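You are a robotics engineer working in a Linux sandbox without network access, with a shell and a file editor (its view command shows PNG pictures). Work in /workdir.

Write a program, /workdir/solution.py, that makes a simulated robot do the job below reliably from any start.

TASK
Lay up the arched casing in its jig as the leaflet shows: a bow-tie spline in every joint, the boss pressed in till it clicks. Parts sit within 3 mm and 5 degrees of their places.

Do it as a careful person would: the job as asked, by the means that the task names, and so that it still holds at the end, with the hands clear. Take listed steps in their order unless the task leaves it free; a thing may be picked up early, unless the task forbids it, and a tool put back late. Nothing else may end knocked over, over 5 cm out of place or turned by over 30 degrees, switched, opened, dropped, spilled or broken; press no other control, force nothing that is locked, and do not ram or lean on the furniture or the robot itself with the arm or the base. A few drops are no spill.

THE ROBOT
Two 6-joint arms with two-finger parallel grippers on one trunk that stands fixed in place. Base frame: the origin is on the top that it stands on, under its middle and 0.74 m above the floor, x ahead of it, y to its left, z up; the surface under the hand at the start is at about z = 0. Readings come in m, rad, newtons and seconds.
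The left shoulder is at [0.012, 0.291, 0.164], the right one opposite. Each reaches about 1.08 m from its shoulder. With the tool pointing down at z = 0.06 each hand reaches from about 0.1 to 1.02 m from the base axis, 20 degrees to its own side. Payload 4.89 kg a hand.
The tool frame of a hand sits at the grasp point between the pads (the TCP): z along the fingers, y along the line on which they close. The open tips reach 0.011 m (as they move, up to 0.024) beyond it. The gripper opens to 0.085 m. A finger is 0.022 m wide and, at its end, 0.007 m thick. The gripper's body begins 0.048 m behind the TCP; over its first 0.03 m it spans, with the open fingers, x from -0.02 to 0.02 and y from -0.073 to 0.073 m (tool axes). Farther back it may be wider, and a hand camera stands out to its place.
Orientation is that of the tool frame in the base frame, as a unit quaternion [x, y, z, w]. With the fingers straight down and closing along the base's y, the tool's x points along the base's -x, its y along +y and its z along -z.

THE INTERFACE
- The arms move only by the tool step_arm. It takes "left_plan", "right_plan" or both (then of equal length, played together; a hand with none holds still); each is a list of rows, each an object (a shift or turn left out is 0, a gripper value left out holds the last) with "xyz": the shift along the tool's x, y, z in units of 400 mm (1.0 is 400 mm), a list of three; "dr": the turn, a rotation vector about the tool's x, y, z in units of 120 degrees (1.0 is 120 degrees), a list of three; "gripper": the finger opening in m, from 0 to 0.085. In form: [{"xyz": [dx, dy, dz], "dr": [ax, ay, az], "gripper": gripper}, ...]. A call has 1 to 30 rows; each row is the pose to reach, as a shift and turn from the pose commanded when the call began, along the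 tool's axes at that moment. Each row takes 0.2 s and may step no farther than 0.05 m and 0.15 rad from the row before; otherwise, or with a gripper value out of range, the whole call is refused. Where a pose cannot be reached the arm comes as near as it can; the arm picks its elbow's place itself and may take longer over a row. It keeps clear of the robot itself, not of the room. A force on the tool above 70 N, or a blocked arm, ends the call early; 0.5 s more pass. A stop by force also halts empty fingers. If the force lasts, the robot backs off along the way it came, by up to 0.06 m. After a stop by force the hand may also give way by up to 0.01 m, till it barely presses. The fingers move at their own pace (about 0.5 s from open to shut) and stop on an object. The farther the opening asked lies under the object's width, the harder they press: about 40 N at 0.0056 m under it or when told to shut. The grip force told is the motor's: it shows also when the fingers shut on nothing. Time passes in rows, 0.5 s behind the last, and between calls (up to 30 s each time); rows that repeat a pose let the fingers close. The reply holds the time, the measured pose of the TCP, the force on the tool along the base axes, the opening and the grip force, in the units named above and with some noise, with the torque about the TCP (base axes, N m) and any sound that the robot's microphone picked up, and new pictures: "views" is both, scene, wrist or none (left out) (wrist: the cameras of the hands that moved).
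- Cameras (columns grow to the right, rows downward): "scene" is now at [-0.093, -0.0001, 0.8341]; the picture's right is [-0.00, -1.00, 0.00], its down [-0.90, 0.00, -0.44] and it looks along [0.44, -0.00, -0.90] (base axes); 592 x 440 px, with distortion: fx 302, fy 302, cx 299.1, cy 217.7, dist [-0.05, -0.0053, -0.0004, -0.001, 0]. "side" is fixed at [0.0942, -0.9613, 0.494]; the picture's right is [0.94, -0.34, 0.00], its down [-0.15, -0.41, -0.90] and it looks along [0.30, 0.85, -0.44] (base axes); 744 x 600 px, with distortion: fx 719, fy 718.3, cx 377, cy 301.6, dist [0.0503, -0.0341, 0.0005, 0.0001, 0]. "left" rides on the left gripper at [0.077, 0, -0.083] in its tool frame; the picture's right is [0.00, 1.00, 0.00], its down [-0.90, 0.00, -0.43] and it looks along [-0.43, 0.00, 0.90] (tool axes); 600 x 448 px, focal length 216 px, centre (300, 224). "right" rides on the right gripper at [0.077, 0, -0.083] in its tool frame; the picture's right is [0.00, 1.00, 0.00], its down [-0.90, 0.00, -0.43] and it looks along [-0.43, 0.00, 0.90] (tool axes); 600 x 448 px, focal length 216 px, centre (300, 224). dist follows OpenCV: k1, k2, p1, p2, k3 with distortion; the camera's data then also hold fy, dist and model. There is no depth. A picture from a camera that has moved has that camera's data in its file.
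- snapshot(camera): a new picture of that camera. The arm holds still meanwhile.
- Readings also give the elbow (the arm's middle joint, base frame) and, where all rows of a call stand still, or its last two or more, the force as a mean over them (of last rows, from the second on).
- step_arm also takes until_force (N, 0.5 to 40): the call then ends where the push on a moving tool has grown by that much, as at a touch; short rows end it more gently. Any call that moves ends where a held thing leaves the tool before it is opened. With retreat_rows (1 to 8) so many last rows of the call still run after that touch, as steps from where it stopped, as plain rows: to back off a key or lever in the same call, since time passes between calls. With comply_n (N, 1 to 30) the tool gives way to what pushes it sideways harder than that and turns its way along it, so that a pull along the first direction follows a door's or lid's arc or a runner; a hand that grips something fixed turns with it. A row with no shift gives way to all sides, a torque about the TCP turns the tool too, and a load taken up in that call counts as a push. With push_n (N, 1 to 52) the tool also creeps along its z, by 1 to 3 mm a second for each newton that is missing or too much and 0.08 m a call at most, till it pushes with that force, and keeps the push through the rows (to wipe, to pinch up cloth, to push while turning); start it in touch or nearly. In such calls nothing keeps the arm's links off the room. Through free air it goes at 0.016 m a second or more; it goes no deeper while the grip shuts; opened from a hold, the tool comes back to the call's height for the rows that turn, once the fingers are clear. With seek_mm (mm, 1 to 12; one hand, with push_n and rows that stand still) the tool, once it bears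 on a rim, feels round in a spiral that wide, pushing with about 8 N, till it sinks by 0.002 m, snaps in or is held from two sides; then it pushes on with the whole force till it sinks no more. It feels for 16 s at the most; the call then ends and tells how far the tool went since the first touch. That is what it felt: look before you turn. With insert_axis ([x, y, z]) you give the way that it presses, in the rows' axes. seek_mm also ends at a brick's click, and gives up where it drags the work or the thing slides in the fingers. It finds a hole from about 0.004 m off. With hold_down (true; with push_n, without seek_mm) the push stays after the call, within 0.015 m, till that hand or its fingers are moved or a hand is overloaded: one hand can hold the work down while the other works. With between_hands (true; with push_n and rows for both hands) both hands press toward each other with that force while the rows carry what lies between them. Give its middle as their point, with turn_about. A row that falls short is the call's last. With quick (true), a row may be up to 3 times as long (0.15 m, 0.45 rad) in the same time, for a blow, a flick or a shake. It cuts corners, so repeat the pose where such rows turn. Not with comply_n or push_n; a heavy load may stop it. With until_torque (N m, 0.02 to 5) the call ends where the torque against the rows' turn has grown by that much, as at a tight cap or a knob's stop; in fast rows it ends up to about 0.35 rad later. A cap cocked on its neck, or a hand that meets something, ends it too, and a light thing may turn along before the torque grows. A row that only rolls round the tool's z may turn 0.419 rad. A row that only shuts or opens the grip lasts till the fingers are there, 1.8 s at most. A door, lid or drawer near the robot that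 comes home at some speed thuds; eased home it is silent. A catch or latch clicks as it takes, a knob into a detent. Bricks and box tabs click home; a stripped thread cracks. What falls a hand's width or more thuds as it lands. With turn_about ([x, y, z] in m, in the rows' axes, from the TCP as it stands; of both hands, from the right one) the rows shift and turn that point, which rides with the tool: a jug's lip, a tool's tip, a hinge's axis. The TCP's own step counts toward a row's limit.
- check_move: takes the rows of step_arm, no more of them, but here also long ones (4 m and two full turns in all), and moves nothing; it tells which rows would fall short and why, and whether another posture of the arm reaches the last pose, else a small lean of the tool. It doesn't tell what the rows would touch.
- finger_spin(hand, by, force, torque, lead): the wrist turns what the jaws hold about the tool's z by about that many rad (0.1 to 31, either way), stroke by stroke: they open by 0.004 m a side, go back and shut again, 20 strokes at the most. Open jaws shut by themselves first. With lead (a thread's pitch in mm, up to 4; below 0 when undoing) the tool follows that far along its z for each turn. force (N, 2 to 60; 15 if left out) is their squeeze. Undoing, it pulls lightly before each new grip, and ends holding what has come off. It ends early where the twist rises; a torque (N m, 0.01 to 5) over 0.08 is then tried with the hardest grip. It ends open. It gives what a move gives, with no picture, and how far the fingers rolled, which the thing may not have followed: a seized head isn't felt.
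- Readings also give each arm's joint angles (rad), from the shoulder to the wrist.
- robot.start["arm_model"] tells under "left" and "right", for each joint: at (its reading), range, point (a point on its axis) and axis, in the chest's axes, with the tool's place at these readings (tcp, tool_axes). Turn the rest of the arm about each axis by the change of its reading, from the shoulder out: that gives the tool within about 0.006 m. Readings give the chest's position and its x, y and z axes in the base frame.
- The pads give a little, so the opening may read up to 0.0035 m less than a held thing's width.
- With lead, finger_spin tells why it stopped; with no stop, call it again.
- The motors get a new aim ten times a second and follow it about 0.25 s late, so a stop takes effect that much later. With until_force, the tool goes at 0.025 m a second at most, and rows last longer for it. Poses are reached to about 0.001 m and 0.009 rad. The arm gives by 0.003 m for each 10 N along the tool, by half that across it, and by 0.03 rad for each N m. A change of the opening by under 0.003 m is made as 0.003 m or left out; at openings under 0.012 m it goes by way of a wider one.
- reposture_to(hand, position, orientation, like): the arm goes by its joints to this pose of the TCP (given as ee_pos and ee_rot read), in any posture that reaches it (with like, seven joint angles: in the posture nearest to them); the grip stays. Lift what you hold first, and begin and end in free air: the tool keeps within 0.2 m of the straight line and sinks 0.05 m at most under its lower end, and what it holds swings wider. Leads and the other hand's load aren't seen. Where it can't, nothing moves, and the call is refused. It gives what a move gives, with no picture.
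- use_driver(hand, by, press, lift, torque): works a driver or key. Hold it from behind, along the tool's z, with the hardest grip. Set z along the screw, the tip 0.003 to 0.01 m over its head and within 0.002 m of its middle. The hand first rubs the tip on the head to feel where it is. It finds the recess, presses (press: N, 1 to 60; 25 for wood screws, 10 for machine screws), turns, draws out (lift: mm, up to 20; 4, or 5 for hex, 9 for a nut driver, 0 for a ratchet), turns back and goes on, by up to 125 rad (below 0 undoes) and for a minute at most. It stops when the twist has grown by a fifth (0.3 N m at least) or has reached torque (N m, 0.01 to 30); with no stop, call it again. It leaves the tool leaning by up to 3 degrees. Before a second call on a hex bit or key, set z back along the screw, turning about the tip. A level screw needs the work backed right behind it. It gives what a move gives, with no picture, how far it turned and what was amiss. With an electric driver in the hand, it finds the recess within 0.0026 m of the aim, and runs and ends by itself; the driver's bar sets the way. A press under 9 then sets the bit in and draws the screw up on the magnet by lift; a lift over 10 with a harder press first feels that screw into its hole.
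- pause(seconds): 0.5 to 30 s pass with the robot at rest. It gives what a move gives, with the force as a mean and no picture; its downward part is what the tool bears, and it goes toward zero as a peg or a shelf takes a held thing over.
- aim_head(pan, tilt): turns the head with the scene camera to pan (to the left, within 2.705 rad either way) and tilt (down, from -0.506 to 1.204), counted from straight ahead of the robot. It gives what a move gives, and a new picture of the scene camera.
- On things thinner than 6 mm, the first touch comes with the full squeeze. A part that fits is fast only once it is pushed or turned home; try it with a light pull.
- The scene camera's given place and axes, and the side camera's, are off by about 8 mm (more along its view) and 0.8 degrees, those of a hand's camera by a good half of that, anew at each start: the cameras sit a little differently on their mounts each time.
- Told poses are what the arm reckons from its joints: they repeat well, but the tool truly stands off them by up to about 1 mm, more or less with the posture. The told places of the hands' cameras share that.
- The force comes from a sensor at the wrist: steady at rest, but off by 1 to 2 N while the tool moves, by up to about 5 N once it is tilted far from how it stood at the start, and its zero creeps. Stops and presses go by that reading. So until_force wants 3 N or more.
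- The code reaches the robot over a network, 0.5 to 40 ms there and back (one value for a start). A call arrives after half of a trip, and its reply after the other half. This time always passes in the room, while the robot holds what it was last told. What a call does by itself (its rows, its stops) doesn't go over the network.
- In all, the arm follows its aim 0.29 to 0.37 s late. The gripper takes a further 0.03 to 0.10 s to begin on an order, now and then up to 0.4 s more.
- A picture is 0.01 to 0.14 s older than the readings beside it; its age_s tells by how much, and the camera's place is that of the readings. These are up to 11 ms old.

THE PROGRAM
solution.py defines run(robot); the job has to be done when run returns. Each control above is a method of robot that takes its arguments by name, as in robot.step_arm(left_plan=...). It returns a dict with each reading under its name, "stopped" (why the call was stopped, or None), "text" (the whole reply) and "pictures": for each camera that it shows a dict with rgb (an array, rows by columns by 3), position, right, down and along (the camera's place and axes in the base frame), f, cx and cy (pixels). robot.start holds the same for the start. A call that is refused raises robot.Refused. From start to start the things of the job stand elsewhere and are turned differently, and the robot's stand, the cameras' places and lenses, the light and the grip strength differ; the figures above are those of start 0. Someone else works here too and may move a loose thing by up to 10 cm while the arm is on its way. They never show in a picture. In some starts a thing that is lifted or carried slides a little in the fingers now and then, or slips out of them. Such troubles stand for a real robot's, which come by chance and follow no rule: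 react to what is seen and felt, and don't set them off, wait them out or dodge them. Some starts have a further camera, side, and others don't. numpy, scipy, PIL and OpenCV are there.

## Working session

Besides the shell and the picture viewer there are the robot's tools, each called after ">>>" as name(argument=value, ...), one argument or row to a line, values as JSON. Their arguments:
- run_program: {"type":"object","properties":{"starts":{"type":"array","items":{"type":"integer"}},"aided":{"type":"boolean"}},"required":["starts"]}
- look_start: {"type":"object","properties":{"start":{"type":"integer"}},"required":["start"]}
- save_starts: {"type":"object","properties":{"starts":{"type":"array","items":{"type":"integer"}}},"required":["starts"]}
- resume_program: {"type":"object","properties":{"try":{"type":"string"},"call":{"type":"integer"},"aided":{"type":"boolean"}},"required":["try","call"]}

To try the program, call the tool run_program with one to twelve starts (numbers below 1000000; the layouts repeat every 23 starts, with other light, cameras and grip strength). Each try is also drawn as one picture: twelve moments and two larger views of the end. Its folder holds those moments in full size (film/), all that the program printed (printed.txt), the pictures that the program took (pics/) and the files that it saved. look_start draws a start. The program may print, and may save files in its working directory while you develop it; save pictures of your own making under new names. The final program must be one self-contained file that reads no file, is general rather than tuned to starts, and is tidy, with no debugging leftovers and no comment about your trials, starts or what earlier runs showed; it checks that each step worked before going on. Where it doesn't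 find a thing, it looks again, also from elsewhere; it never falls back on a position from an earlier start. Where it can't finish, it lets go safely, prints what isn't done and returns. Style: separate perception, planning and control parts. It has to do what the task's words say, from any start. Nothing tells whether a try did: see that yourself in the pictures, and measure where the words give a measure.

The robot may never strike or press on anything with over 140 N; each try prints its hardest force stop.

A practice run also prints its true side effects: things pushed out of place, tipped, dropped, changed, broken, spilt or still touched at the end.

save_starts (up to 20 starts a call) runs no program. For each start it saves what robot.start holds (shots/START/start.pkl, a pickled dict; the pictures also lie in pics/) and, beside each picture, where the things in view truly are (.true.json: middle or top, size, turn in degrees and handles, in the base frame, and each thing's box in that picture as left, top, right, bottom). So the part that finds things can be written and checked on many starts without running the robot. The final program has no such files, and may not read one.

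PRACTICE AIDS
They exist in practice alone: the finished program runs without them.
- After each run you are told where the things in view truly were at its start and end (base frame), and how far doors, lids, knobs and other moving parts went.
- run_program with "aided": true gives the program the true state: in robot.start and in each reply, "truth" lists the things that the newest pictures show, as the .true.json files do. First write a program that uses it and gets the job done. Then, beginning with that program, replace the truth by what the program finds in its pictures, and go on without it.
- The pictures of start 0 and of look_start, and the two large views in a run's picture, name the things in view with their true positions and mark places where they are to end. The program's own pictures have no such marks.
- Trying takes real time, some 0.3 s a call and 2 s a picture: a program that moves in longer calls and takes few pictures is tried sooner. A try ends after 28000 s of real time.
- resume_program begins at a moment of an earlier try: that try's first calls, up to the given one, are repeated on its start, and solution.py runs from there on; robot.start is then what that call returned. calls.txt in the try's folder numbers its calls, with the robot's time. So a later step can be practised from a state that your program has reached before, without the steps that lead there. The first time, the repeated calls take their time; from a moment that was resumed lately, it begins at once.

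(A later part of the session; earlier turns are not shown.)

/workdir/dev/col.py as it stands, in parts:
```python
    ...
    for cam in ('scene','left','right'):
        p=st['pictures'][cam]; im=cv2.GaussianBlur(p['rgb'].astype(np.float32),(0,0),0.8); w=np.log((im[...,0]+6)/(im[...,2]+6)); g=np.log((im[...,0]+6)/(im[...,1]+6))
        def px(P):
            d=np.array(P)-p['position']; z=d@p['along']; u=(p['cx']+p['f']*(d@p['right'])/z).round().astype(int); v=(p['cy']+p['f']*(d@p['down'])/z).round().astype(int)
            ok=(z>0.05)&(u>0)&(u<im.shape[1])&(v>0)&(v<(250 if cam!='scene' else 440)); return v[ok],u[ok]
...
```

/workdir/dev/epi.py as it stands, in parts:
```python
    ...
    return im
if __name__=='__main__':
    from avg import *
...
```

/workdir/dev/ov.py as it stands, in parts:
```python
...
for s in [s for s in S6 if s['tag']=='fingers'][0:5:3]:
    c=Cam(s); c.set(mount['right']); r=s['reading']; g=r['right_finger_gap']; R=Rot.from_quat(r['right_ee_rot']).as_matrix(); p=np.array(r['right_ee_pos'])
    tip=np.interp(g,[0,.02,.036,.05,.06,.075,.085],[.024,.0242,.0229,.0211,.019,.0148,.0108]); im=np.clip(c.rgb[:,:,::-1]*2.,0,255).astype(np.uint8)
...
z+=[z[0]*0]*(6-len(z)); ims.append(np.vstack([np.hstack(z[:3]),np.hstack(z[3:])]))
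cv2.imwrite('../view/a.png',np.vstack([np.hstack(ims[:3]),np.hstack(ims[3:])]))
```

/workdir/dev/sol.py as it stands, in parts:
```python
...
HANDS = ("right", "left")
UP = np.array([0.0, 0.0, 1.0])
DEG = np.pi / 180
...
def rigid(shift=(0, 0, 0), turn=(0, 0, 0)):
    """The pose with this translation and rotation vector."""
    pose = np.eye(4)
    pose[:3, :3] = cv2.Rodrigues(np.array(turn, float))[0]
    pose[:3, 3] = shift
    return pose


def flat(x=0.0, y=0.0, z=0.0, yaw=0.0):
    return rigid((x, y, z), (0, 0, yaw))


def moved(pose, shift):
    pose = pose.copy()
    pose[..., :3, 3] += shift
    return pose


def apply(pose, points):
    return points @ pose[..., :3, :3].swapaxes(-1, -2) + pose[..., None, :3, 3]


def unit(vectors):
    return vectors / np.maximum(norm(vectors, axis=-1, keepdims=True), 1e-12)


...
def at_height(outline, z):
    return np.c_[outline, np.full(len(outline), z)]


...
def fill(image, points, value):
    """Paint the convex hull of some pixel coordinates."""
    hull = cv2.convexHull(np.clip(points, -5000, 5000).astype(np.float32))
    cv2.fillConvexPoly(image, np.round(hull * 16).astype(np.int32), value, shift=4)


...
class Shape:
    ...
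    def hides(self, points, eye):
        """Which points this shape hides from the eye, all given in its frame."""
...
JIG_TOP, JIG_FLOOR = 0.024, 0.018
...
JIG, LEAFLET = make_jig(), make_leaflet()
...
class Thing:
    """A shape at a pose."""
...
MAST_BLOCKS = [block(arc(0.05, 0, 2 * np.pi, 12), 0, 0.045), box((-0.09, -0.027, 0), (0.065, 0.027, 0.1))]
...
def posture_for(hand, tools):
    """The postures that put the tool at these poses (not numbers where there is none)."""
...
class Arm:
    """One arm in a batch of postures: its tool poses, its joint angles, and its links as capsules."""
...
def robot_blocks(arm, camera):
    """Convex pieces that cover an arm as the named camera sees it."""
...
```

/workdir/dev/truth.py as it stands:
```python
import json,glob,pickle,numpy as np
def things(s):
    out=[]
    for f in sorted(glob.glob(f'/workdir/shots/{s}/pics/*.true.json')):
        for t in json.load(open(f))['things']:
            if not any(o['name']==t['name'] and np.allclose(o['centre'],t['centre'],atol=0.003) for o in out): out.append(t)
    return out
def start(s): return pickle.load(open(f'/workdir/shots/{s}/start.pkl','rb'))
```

```bash
cd /workdir/src; cat > 30_vision.py <<'E'
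# ======================================================================================================
# Perception: pictures, edge fits, the search for things, and the map of the table
# ======================================================================================================

class View:
    """One picture, with where its camera was and which pixels the robot covers."""

    def __init__(self, picture, mount, blocks):
        rgb = np.ascontiguousarray(picture["rgb"])
        self.focal = np.array([picture["f"], picture.get("fy") or picture["f"]], float)
        self.centre = np.array([picture["cx"], picture["cy"]]) - 0.5
        if picture.get("dist") is not None:
            lens = np.vstack([np.c_[np.diag(self.focal), self.centre], UP])
            rgb = cv2.undistort(rgb, lens, np.array(picture["dist"], float))
        axes = Rotation.from_matrix(np.stack([picture["right"], picture["down"], picture["along"]], 1))
        self.told = rigid(picture["position"], axes.as_rotvec())
        self.pose = self.told @ mount
        self.size = np.array(rgb.shape[1::-1])
        self.tone = 10 * np.sqrt(rgb.astype(np.float32) + 10)
        self.colour = np.log(cv2.GaussianBlur(rgb.astype(np.float32), (0, 0), 0.8) + 5)
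        self.warmth = self.colour[..., 0] - self.colour[..., 2]
        self.covered = cv2.dilate(self.outline(blocks), np.ones((5, 5), np.uint8)) > 0

    @property
    def eye(self):
        return self.pose[:3, 3]

    def to_pixels(self, in_camera):
        return self.centre + self.focal * in_camera[..., :2] / np.maximum(in_camera[..., 2:], 1e-3)

    def project(self, points):
        return self.to_pixels(apply(inv(self.pose), points))

    def on_plane(self, pixels, z):
        """Where the rays through these pixels meet the level plane at z (far away if they do not)."""
        rays = np.c_[(pixels - self.centre) / self.focal, np.ones(len(pixels))] @ self.pose[:3, :3].T
        return self.eye + rays * (z - self.eye[2]) / np.minimum(rays[:, 2:], -1e-3)

    def sample(self, image, pixels, outside):
        at = np.round(np.clip(pixels, -1, self.size)).astype(int)
        inside = ((at >= 0) & (at < self.size)).all(-1)
        return np.where(inside, image[at[..., 1] * inside, at[..., 0] * inside], outside)

    def outline(self, blocks):
        """The mask of the pixels that these convex blocks cover."""
        mask, near = np.zeros(self.size[::-1], np.uint8), 0.02
        for corners in blocks:
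            corners = apply(inv(self.pose), corners)
            front, behind = corners[corners[:, 2] > near], corners[corners[:, 2] <= near, None]
            if len(front):
                cuts = front + (behind - front) * (front[:, 2:] - near) / (front[:, 2:] - behind[..., 2:])
                fill(mask, self.to_pixels(np.vstack([front, cuts.reshape(-1, 3)])), 1)
        return mask

    def table_warmth(self):
        """The commonest of the bluish colours, or None if there is little blue to be seen."""
        counts, levels = np.histogram(self.warmth[~self.covered & (self.colour[..., 2] > 4)], 40, (-0.8, 0))
        warm = np.median(self.warmth[self.warmth > np.percentile(self.warmth, 90)])
        counts = np.convolve(counts, [1, 2, 1], "same") * (levels[1:] < warm - 0.5)
        peaks = np.flatnonzero((counts > max(8000, 0.3 * counts.max())) & (counts >= np.roll(counts, -1)))
        return levels[peaks[0]] + 0.01 if len(peaks) else None


Matches = namedtuple("Matches", "points pixels normals strength")


def match_edges(view, shape, in_camera, others, reach):
    """Pair points on a shape's visible edges with the nearest clear edges of the picture."""
    ends = apply(in_camera, shape.edges)
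    ahead = (ends[..., 2] > 0.02).all(1)
    ends = view.to_pixels(ends)
    counts = np.minimum(np.round(norm(ends[:, 1] - ends[:, 0], axis=1) / 3.5), 120).astype(int) * ahead
    edge = np.repeat(np.arange(len(counts)), counts)
    share = (np.arange(len(edge)) - np.repeat(np.cumsum(counts) - counts, counts) + 0.7) / (counts[edge] + 0.4)
    points = shape.edges[edge, 0] + share[:, None] * (shape.edges[edge, 1] - shape.edges[edge, 0])
    pixels = view.to_pixels(apply(in_camera, points))
    seen = ((pixels > 4) & (pixels < view.size - 5)).all(1) & ~view.sample(view.covered, pixels, True)
    for other, other_in_camera in [(shape, in_camera)] + [(o.shape, inv(view.pose) @ o.pose) for o in others]:
        back = inv(other_in_camera)
        seen[seen] = ~other.hides(apply(back @ in_camera, points[seen]), back[:3, 3])
    points, pixels, along = points[seen], pixels[seen], unit(ends[edge[seen], 1] - ends[edge[seen], 0])
    normals = along[:, ::-1] * [-1, 1]
    if not len(points):
        return Matches(points, pixels, normals, np.zeros(0))

    offsets, stretch = np.arange(-reach - 1, reach + 1.1, 0.5), np.arange(-1.5, 1.6)
    grid = (pixels[:, None, None] + normals[:, None, None] * offsets[:, None, None]
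            + along[:, None, None] * stretch[:, None]).astype(np.float32).reshape(len(points), -1, 2)
    profile = cv2.remap(view.tone, grid, None, cv2.INTER_CUBIC, borderMode=cv2.BORDER_REPLICATE)
    profile = profile.reshape(len(points), len(offsets), -1, 3).mean(2)
    slope = norm(profile[:, 2:] - profile[:, :-2], axis=2)
    before, here, after = slope[:, :-2], slope[:, 1:-1], slope[:, 2:]
    merit = here * ((here >= after) & (here > before)) * np.exp(-2 * (offsets[2:-2] / reach) ** 2)
    best = np.arange(len(points)), merit.argmax(1)
    bend = np.minimum(before[best] - 2 * here[best] + after[best], -1e-6)
    found = offsets[2:-2][best[1]] + np.clip(0.25 * (before[best] - after[best]) / bend, -0.5, 0.5)
    strength = np.clip((here[best] - 1) / 4, 0, 1) * (merit[best] > 0)
    return Matches(points, pixels + normals * found[:, None], normals, strength)


def fit_edges(sights, arrange, spread, reaches):
    """Find the parameters that lay shapes' edges on the edges in pictures.

    sights: (view, shape, things that may hide it); arrange(x) gives each shape's pose in its camera's frame;
    spread: how far from zero each parameter is expected to be. Returns them and the share of edges confirmed.
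    """
    spread, x = np.array(spread, float), np.zeros(len(spread))
    for reach in reaches:
        matches = [match_edges(view, shape, pose, others, reach)
                   for (view, shape, others), pose in zip(sights, arrange(x * spread))]
        strength = np.concatenate([m.strength for m in matches])
        if len(strength) < 12:
            return x * spread, 0.0

        def misses(at):
            return np.concatenate([((view.to_pixels(apply(pose, m.points)) - m.pixels) * m.normals).sum(1)
                                   for (view, _, _), pose, m in zip(sights, arrange(at * spread), matches)])

        miss, step = misses(x), np.zeros(len(x))
        slopes = np.stack([misses(x + nudge) - miss for nudge in 0.01 * np.eye(len(x))], 1) / 0.01
        for tolerance in np.geomspace(reach / 2, reach / 5, 6):
            weighted = slopes.T * strength / (1 + ((miss + slopes @ step) / tolerance) ** 2)
            step = -np.linalg.solve(weighted @ slopes + np.eye(len(x)), weighted @ miss + x)
        x = x + step
    return x * spread, float(np.mean(strength * np.exp(-misses(x) ** 2)))


def nudged(pose, x, pivot):
    """The pose shifted by x[:3] and turned by x[3:] about a point, along the axes of the frame it is given in."""
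    return rigid(pivot + x[:3], x[3:]) @ moved(pose, -pivot)


def level_spread(shift, turn):
    return [shift, shift, 1e-4, 1e-4, 1e-4, turn]


def fit_thing(view, thing, others, spread, reaches):
    """The pose near a thing's assumed one that fits a picture best, and the share of its edges confirmed."""
    pivot, to_camera = thing.middle, inv(view.pose)
    x, support = fit_edges([(view, thing.shape, others)], lambda x: [to_camera @ nudged(thing.pose, x, pivot)],
                           spread, reaches)
    return nudged(thing.pose, x, pivot), support


def stencil(view, thing, corner, scale, border):
    """A thing's silhouette and the ring round it, as small images; returns them with their place."""
    outlines = [(view.project(corners) - corner + 0.5) * scale - 0.5 for corners in thing.blocks]
    low = np.floor(np.vstack(outlines).min(0)).astype(int) - border - 1
    high = np.ceil(np.vstack(outlines).max(0)).astype(int) + border + 2
    inside = np.zeros(np.minimum(high - low, 900)[::-1], np.uint8)
    for outline in outlines:
        fill(inside, outline - low, 1)
    ring = cv2.dilate(inside, np.ones((2 * border + 1,) * 2, np.uint8)) - inside
    return inside, ring, low


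def silhouette_guesses(view, signed, blob, shape, floor, cell):
    """Poses whose silhouettes match a blob in a map of thing (+1), ground (-1) and unknown (0), best first."""
    pixels = np.argwhere(blob)[:, ::-1]
    middle = view.on_plane(pixels.mean(0)[None], floor + shape.centre[2])[0]
    pixel_size = (inv(view.pose) @ np.r_[middle, 1])[2] / view.focal[0]
    scale = min(1.0, pixel_size / cell)
    pad = int(2.5 * shape.radius / pixel_size) + 12
    corner, span = pixels.min(0) - pad, np.ptp(pixels, axis=0) + 2 * pad
    window = cv2.warpAffine(signed, np.c_[np.eye(2), -corner].astype(float), tuple(map(int, span)))
    window = cv2.resize(window, None, fx=scale, fy=scale, interpolation=cv2.INTER_AREA)
    guesses = []
    for rest in shape.rests:
        alike = len(shape.turns) if rest is shape.rests[0] else 2
        scored = []
        for yaw in np.arange(0, 2 * np.pi / alike - 0.01, 10 * DEG):
            thing = Thing(shape, flat(middle[0], middle[1], floor, yaw) @ rest)
            inside, ring, place = stencil(view, thing, corner, scale, 2)
            if (np.array(inside.shape) >= window.shape).any():
                continue
            template = (inside / inside.sum() - ring / ring.sum()).astype(np.float32) / 2
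            _, score, _, best = cv2.minMaxLoc(cv2.matchTemplate(window, template, cv2.TM_CCORR))
            target = view.project(thing.middle[None]) + (np.array(best) - place) / scale
            scored.append((score, moved(thing.pose, view.on_plane(target, thing.middle[2])[0] - thing.middle)))
        scores = np.array([score for score, _ in scored])
        peaks = (scores >= np.roll(scores, 1)) & (scores >= np.roll(scores, -1))
        guesses += [guess for guess, peak in zip(scored, peaks) if peak]
    return sorted(guesses, key=lambda guess: -guess[0])


def silhouette_check(view, signed, thing):
    """Of a thing's silhouette: the share that can be judged, the share of that which is ground,
    and the share of its surroundings that is something else than ground."""
    inside, ring, place = stencil(view, thing, np.zeros(2), 1.0, 4)
    ring &= ~cv2.dilate(inside, np.ones((3, 3), np.uint8))
    within, around = (view.sample(signed, np.argwhere(mask)[:, ::-1] + place, 0) for mask in (inside, ring))
    if not within.any():
        return 0.0, 0.0, 0.0
    return np.mean(within != 0), np.mean(within[within != 0] < 0), np.mean(around > 0)


def blobs_of(mask, least):
    """The connected regions of a mask, largest first."""
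    count, labels, stats, _ = cv2.connectedComponentsWithStats(
        cv2.morphologyEx(mask.astype(np.uint8), cv2.MORPH_OPEN, np.ones((3, 3), np.uint8)))
    return [labels == k for k in 1 + np.argsort(-stats[1:, cv2.CC_STAT_AREA]) if stats[k, cv2.CC_STAT_AREA] >= least]


def find_table(view, table_warmth):
    """The outline of the blue table top."""
    blue = blobs_of((view.warmth < table_warmth + 0.12) & ~view.covered & (view.colour[..., 2] > 3.6), 1500)
    if not blue:
        return None
    points = view.on_plane(np.argwhere(np.any(blue, 0))[::7, ::-1], 0)[:, :2]
    return cv2.convexHull(points[norm(points, axis=1) < 1.1].astype(np.float32))[:, 0]


def find_jig(view, table_warmth, table):
    """The jig, as the plate-sized patch of wood on the table, the way round that its recess fits."""
    on_table = view.outline([at_height(table, 0)]) > 0
    signed = np.clip((view.warmth - table_warmth - 0.5) / 0.15, -1, 1) * ~view.covered
    fits = []
    for blob in blobs_of((signed > 0) & on_table, 2500)[:2]:
        for score, pose in silhouette_guesses(view, signed, blob, JIG, 0, 0.005)[:2]:
            if score > 0.6:
                fits.append(fit_thing(view, Thing(JIG, pose), [], [0.02, 0.02, 0.01, 0.01, 0.01, 0.1], (10, 6, 4, 2, 2)))
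    if not fits:
        return None
    pose = max(fits, key=lambda fit: fit[1])[0]
    level = view.on_plane(view.project(apply(pose, JIG_TOP * np.array([[0, 0, 1], [0.1 / JIG_TOP, 0, 1]]))), JIG_TOP)
    return Thing(JIG, flat(*level[0, :2], 0, np.arctan2(*(level[1] - level[0])[1::-1])))


def find_leaflet(view, table_warmth, table):
    """The leaflet, as the pale leaning board whose lower borders stand against the blue of the table."""
    excess = view.warmth - table_warmth
    pale = (np.abs(excess - 0.35) < 0.2) & (view.colour[..., 1] > np.median(view.colour[..., 1]))
    signed = cv2.GaussianBlur((pale.astype(np.float32) - (excess < 0.13)) * ~view.covered, (0, 0), 1.5)

    def border(inset):
        slope = unit(LEAFLET.corners[1] - LEAFLET.corners[0])
        foot = [np.array([x, 0, 0]) + inset * slope for x in np.linspace(-0.19, 0.19, 16)]
        return np.array(foot + [np.array([side * (0.21 - inset), 0, 0]) + up * slope
                                for side in (-1, 1) for up in np.linspace(0.02, 0.14, 8)])

    def score(places):
        poses = np.array([flat(x, y, 0, yaw) for x, y, yaw in places])
        inside, outside = (view.sample(signed, view.project(apply(poses, border(inset))), 0) for inset in (0.01, -0.01))
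        return (inside - outside).mean(1) / 2

    (near, right), (far, left) = table.min(0), table.max(0)
    places = np.array(list(itertools.product(np.arange(near, far, 0.012), np.arange(right + 0.2, left - 0.2, 0.02),
                                             np.arange(-110, -69, 5) * DEG)))
    for step in ((0.004, 0.006, 1.5 * DEG), (0.0015, 0.002, 0.5 * DEG)):
        places = places[score(places).argmax()] + np.array(list(itertools.product(range(-4, 5), repeat=3))) * step
    x, y, yaw = places[score(places).argmax()]
    return Thing(LEAFLET, flat(x, y, 0, yaw)) if score(places).max() > 0.4 else None


def calibrate(views, mount, jig, reaches):
    """How a hand camera sits on its mount, and where the jig is, from pictures taken at different turns."""
    def arrange(x):
        pose = nudged(jig.pose, np.r_[x[6:8], 0, 0, 0, x[8]], jig.middle)
        return [inv(view.told @ mount @ rigid(x[:3], x[3:6])) @ pose for view in views]

    spread = [0.005] * 3 + [0.008] * 3 + [0.02, 0.02, 0.05]
    x, support = fit_edges([(view, JIG, []) for view in views], arrange, spread, reaches)
    return mount @ rigid(x[:3], x[3:6]), nudged(jig.pose, np.r_[x[6:8], 0, 0, 0, x[8]], jig.middle), support


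E
cd /workdir; cat src/[1-8]*.py > dev/sol.py; cd dev; cat > t_scene.py <<'E'
from sol import *
import truth,time,pickle
def arms_of(st):
    out={}
    for h in HANDS:
        T=rigid(st[h+'_ee_pos'],Rotation.from_quat(st[h+'_ee_rot']).as_rotvec()); out[h]=Arm(h,posture_for(h,T),st[h+'_finger_gap'])
    return out
def view_of(st,cam,pic=None,mount=np.eye(4)):
    return View(pic or st['pictures'][cam],mount,[b for a in arms_of(st).values() for b in robot_blocks(a,cam)]+MAST_BLOCKS)
if __name__=='__main__':
  J={};ims=[]
  for s in range(40):
    st=truth.start(s); t0=time.time(); v=view_of(st,'scene'); w=v.table_warmth(); tb=find_table(v,w); j=find_jig(v,w,tb); t1=time.time(); l=find_leaflet(v,w,tb); t2=time.time()
    tl=[t for t in truth.things(s) if t['name']=='leaflet'][0]; L=flat(*tl['centre'][:2],0,tl['yaw']*DEG)@flat(0,-.0965)
    yaw=lambda T:np.degrees(np.arctan2(T[1,0],T[0,0])).round(1)
    print(s,w.round(2),[view_of(st,h).table_warmth() and view_of(st,h).table_warmth().round(2) for h in HANDS].__repr__().replace('np.float32','').replace('np.float64',''),tb.min(0).round(2),tb.max(0).round(2),j and (*j.pose[:2,3].round(3).tolist(),float(yaw(j.pose))),l and (*((l.pose-L)[:2,3]*1000).round().tolist(),float((yaw(l.pose)-tl['yaw']).round(1))),round(t1-t0,1),round(t2-t1,1))
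    J[s]=(j and j.pose,L,l and l.pose)
    if s<6:
        im=np.exp(v.colour[:,:,::-1]).clip(0,255).astype(np.uint8); im[v.covered]=im[v.covered]//2+np.uint8([0,0,100])
        for t in (j,l):
            if t:
                for e in v.project(apply(t.pose,t.shape.edges)): cv2.line(im,*np.round(e).astype(int).tolist(),(0,255,0))
        cv2.polylines(im,[v.project(at_height(tb,0)).astype(np.int32)],True,(0,255,255)); ims.append(im)
  cv2.imwrite('../view/a.png',np.vstack([np.hstack(ims[:3]),np.hstack(ims[3:])])); pickle.dump(J,open('jigs.pkl','wb'))
E
python t_scene.py
```

```text
0 -0.21 [(-0.27), (-0.25)] [-0.24 -0.62] [0.75 0.57] (0.406, -0.019, 90.5) (-6.0, 12.0, 0.5) 0.1 0.6
1 -0.33 [(-0.45), (-0.39)] [-0.31 -0.71] [0.76 0.47] (0.253, -0.128, -89.6) (-7.0, 2.0, 0.5) 0.2 0.8
2 -0.29 [(-0.31), (-0.41)] [-0.29 -0.53] [0.75 0.66] (0.243, 0.068, -89.4) (-14.0, -2.0, 1.5) 0.1 0.5
3 -0.31 [(-0.23), (-0.25)] [-0.21 -0.51] [0.8  0.67] (0.255, 0.079, -89.6) (-5.0, 12.0, 0.5) 0.1 0.5
4 -0.35 [(-0.33), (-0.35)] [-0.19 -0.75] [0.8  0.64] (0.421, -0.142, 90.0) (15.0, -15.0, -1.0) 0.1 0.6
5 -0.25 [(-0.29), (-0.29)] [-0.28 -0.62] [0.76 0.57] (0.255, -0.026, -89.5) (-2.0, 6.0, 0.0) 0.1 0.4
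6 -0.31 [(-0.29), (-0.31)] [-0.3  -0.53] [0.74 0.67] (0.393, 0.072, 89.9) (-19.0, 2.0, 0.0) 0.1 0.4
7 -0.19 [(-0.17), (-0.19)] [-0.23 -0.52] [0.74 0.75] (0.246, 0.065, -90.3) (-11.0, -3.0, -2.0) 0.1 0.5
8 -0.29 [(-0.27), (-0.21)] [-0.29 -0.58] [0.76 0.79] (0.409, 0.02, 90.5) (-5.0, -2.0, 1.5) 0.1 0.6
9 -0.31 [(-0.27), (-0.27)] [-0.24 -0.54] [0.77 0.67] (0.414, 0.065, 90.2) (3.0, -8.0, 1.5) 0.1 0.5
10 -0.31 [(-0.27), (-0.21)] [-0.26 -0.53] [0.8  0.68] (0.424, 0.077, 89.9) (16.0, 6.0, 0.5) 0.1 0.5
11 -0.25 [(-0.27), (-0.25)] [-0.25 -0.63] [0.83 0.57] (0.399, -0.03, 90.1) (-23.0, -1.0, -1.0) 0.1 0.5
12 -0.25 [(-0.25), (-0.37)] [-0.3  -0.62] [0.74 0.57] (0.247, -0.021, -90.1) (-14.0, 9.0, 0.0) 0.1 0.4
13 -0.39 [(-0.37), (-0.31)] [-0.37 -0.69] [0.89 0.62] (0.244, -0.094, -90.0) (-15.0, -15.0, 0.0) 0.1 0.6
14 -0.27 [(-0.15), (-0.17)] [-0.29 -0.54] [0.76 0.77] (0.252, 0.063, -89.7) (-6.0, -6.0, 1.5) 0.1 0.5
15 -0.35 [(-0.33), (-0.33)] [-0.23 -0.6 ] [0.77 0.6 ] (0.402, 0.007, 90.1) (-13.0, -14.0, 0.5) 0.1 0.5
16 -0.39 [(-0.21), (-0.21)] [-0.24 -0.52] [0.84 0.75] (0.25, 0.07, -91.0) (-9.0, -5.0, -0.5) 0.1 0.5
17 -0.21 [(-0.17), (-0.21)] [-0.22 -0.58] [0.85 0.76] (0.251, 0.02, -90.9) (-7.0, -1.0, -2.0) 0.1 0.5
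18 -0.33 [(-0.41), (-0.35)] [-0.29 -0.74] [0.75 0.46] (0.246, -0.135, -89.9) (-15.0, -5.0, 0.0) 0.1 0.4
19 -0.23 [(-0.25), (-0.27)] [-0.24 -0.62] [0.79 0.59] (0.43, -0.014, 90.9) (25.0, 15.0, 0.0) 0.1 0.4
20 -0.19 [(-0.23), (-0.17)] [-0.27 -0.54] [0.77 0.8 ] (0.262, 0.06, -89.4) (3.0, -7.0, 1.0) 0.1 0.5
21 -0.27 [(-0.27), (-0.29)] [-0.23 -0.63] [0.79 0.77] (0.413, -0.032, 89.6) (3.0, -5.0, -0.5) 0.1 0.5
22 -0.35 [(-0.17), (-0.27)] [-0.3 -0.5] [0.7  0.71] (0.198, 0.109, -90.5) (-8.0, -15.0, 0.0) 0.1 0.4
23 -0.27 [(-0.23), (-0.25)] [-0.22 -0.63] [0.76 0.57] (0.402, -0.03, 89.9) (-12.0, -2.0, -0.5) 0.1 0.4
24 -0.31 [(-0.41), (-0.25)] [-0.23 -0.72] [0.72 0.46] (0.233, -0.128, -90.0) (-32.0, 0.0, 0.5) 0.1 0.4
25 -0.25 [(-0.29), (-0.47)] [-0.25 -0.51] [0.85 0.7 ] (0.25, 0.076, -90.3) (-7.0, 5.0, 0.0) 0.1 0.4
26 -0.25 [(-0.29), (-0.27)] [-0.24 -0.55] [0.84 0.73] (0.254, 0.052, -90.1) (-2.0, -20.0, 0.0) 0.1 0.5
27 -0.39 [(-0.39), (-0.17)] [-0.36 -0.73] [0.79 0.62] (0.262, -0.137, -89.9) (7.0, -8.0, -0.5) 0.1 0.6
28 -0.29 [(-0.25), (-0.27)] [-0.2  -0.68] [0.77 0.56] (0.412, -0.049, 90.3) (2.0, -19.0, 0.5) 0.1 0.4
29 -0.07 [(-0.15), (-0.15)] [-0.23 -0.54] [0.76 0.78] (0.412, 0.064, 89.8) (-0.0, -8.0, 0.5) 0.1 0.4
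30 -0.33 [(-0.27), (-0.25)] [-0.27 -0.54] [0.82 0.74] (0.407, 0.067, 90.1) (-3.0, -4.0, -0.5) 0.1 0.5
31 -0.29 [(-0.27), (-0.31)] [-0.24 -0.57] [0.85 0.7 ] (0.249, 0.023, -90.3) (-10.0, 3.0, -0.5) 0.1 0.5
32 -0.31 [(-0.27), (-0.29)] [-0.26 -0.52] [0.76 0.68] (0.403, 0.076, 90.0) (-9.0, 2.0, 2.0) 0.1 0.4
33 -0.23 [(-0.29), (-0.25)] [-0.27 -0.54] [0.82 0.73] (0.262, 0.055, -89.5) (8.0, -16.0, 1.5) 0.1 0.5
34 -0.39 [(-0.37), (-0.39)] [-0.2  -0.63] [0.86 0.57] (0.417, -0.032, 89.8) (-5.0, 0.0, -1.5) 0.1 0.4
35 -0.17 [(-0.15), (-0.23)] [-0.27 -0.64] [0.79 0.58] (0.422, -0.029, 90.2) (11.0, -3.0, 1.0) 0.1 0.5
36 -0.27 [(-0.29), (-0.43)] [-0.11 -0.66] [0.74 0.52] (0.242, -0.067, -89.3) (-19.0, 16.0, 0.5) 0.1 0.3
37 -0.43 [(-0.33), (-0.43)] [-0.24 -0.68] [0.88 0.7 ] (0.421, 0.089, 89.7) (10.0, 16.0, 1.0) 0.1 0.6
38 -0.23 [(-0.21), (-0.19)] [-0.26 -0.56] [0.85 0.72] (0.257, 0.028, -89.1) (-8.0, 12.0, 1.0) 0.1 0.5
39 -0.15 [(-0.19), (-0.13)] [-0.21 -0.53] [0.76 0.73] (0.253, 0.066, -89.4) (-5.0, -1.0, 1.0) 0.1 0.5
```

View /workdir/view/a.png

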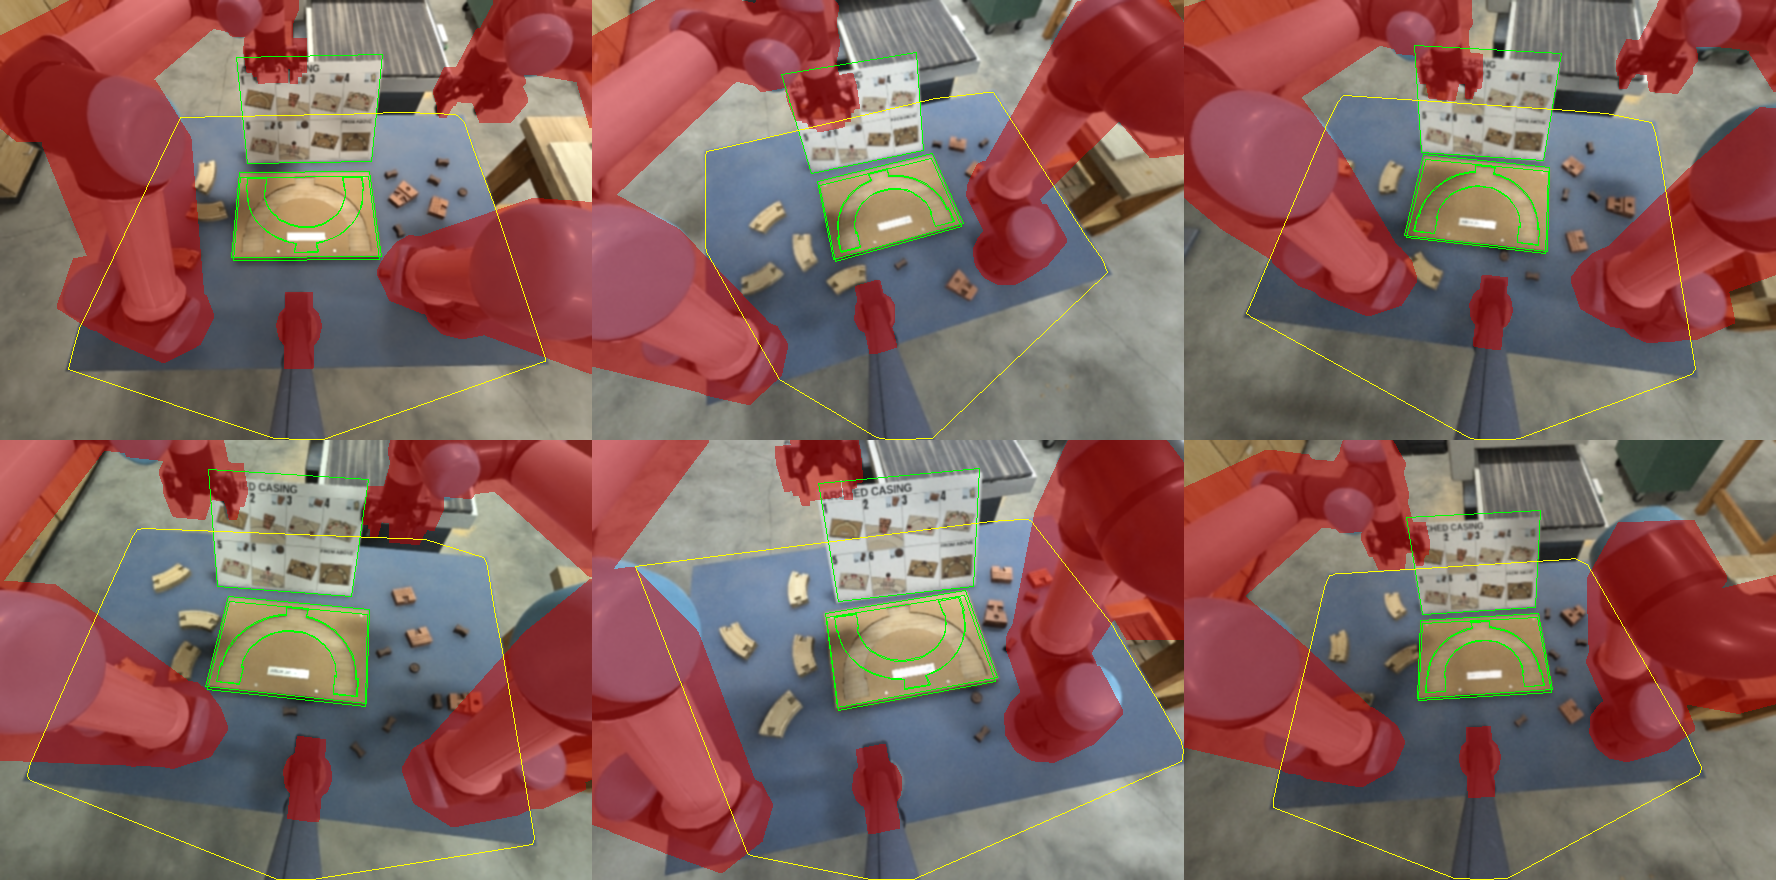

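```bash
cd /workdir/dev; cat > t2.py <<'E'
from t_scene import *
for s in (0,1,4,6,8):
    st=truth.start(s); v=view_of(st,'scene'); w=v.table_warmth(); tb=find_table(v,w)
    signed = np.clip((v.warmth - w - 0.5) / 0.15, -1, 1) * ~v.covered
    blob=blobs_of((signed > 0) & (v.outline([at_height(tb, 0)]) > 0), 2500)[0]
    for score,pose in silhouette_guesses(v, signed, blob, JIG, 0, 0.005)[:3]:
        p,sup=fit_thing(v, Thing(JIG, pose), [], [0.02, 0.02, 0.01, 0.01, 0.01, 0.1], (10, 6, 4, 2, 2))
        m=match_edges(v,JIG,inv(v.pose)@p,[],2)
        print(s,round(score,2),np.degrees(np.arctan2(pose[1,0],pose[0,0])).round(),round(sup,2),len(m.points),np.unique(m.points[:,2].round(4),return_counts=True))
E
python t2.py
```

```text
0 0.81 90.0 0.5 362 (array([0.    , 0.018 , 0.0237, 0.024 ]), array([ 41,  80, 114, 127]))
0 0.57 -90.0 0.89 337 (array([0.    , 0.018 , 0.0237, 0.024 ]), array([ 41,  59, 110, 127]))
0 0.52 0.0 0.32 325 (array([0.    , 0.018 , 0.0237, 0.024 ]), array([ 28,  67, 111, 119]))
1 0.82 90.0 0.47 325 (array([0.    , 0.018 , 0.0237, 0.024 ]), array([ 37,  72, 101, 115]))
1 0.81 -90.0 0.81 310 (array([0.    , 0.018 , 0.0237, 0.024 ]), array([ 37,  55, 103, 115]))
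1 0.52 180.0 0.3 328 (array([0.    , 0.018 , 0.0237, 0.024 ]), array([ 55,  64, 102, 107]))
4 0.85 90.0 0.5 399 (array([0.    , 0.018 , 0.0237, 0.024 ]), array([ 46,  81, 129, 143]))
4 0.49 180.0 0.36 391 (array([0.    , 0.018 , 0.0237, 0.024 ]), array([ 68,  71, 120, 132]))
4 0.49 -90.0 0.9 425 (array([0.    , 0.018 , 0.0237, 0.024 ]), array([ 46,  91, 145, 143]))
6 0.83 90.0 0.53 340 (array([0.    , 0.018 , 0.0237, 0.024 ]), array([ 39,  76, 104, 121]))
6 0.57 -90.0 0.87 321 (array([0.    , 0.018 , 0.0237, 0.024 ]), array([ 39,  56, 105, 121]))
6 0.49 0.0 0.4 333 (array([0.    , 0.018 , 0.0237, 0.024 ]), array([ 56,  64, 102, 111]))
8 0.84 90.0 0.5 365 (array([0.    , 0.018 , 0.0237, 0.024 ]), array([ 41,  80, 117, 127]))
8 0.57 -90.0 0.88 336 (array([0.    , 0.018 , 0.0237, 0.024 ]), array([ 41,  58, 110, 127]))
8 0.53 180.0 0.41 320 (array([0.    , 0.018 , 0.0237, 0.024 ]), array([ 28,  65, 109, 118]))
```

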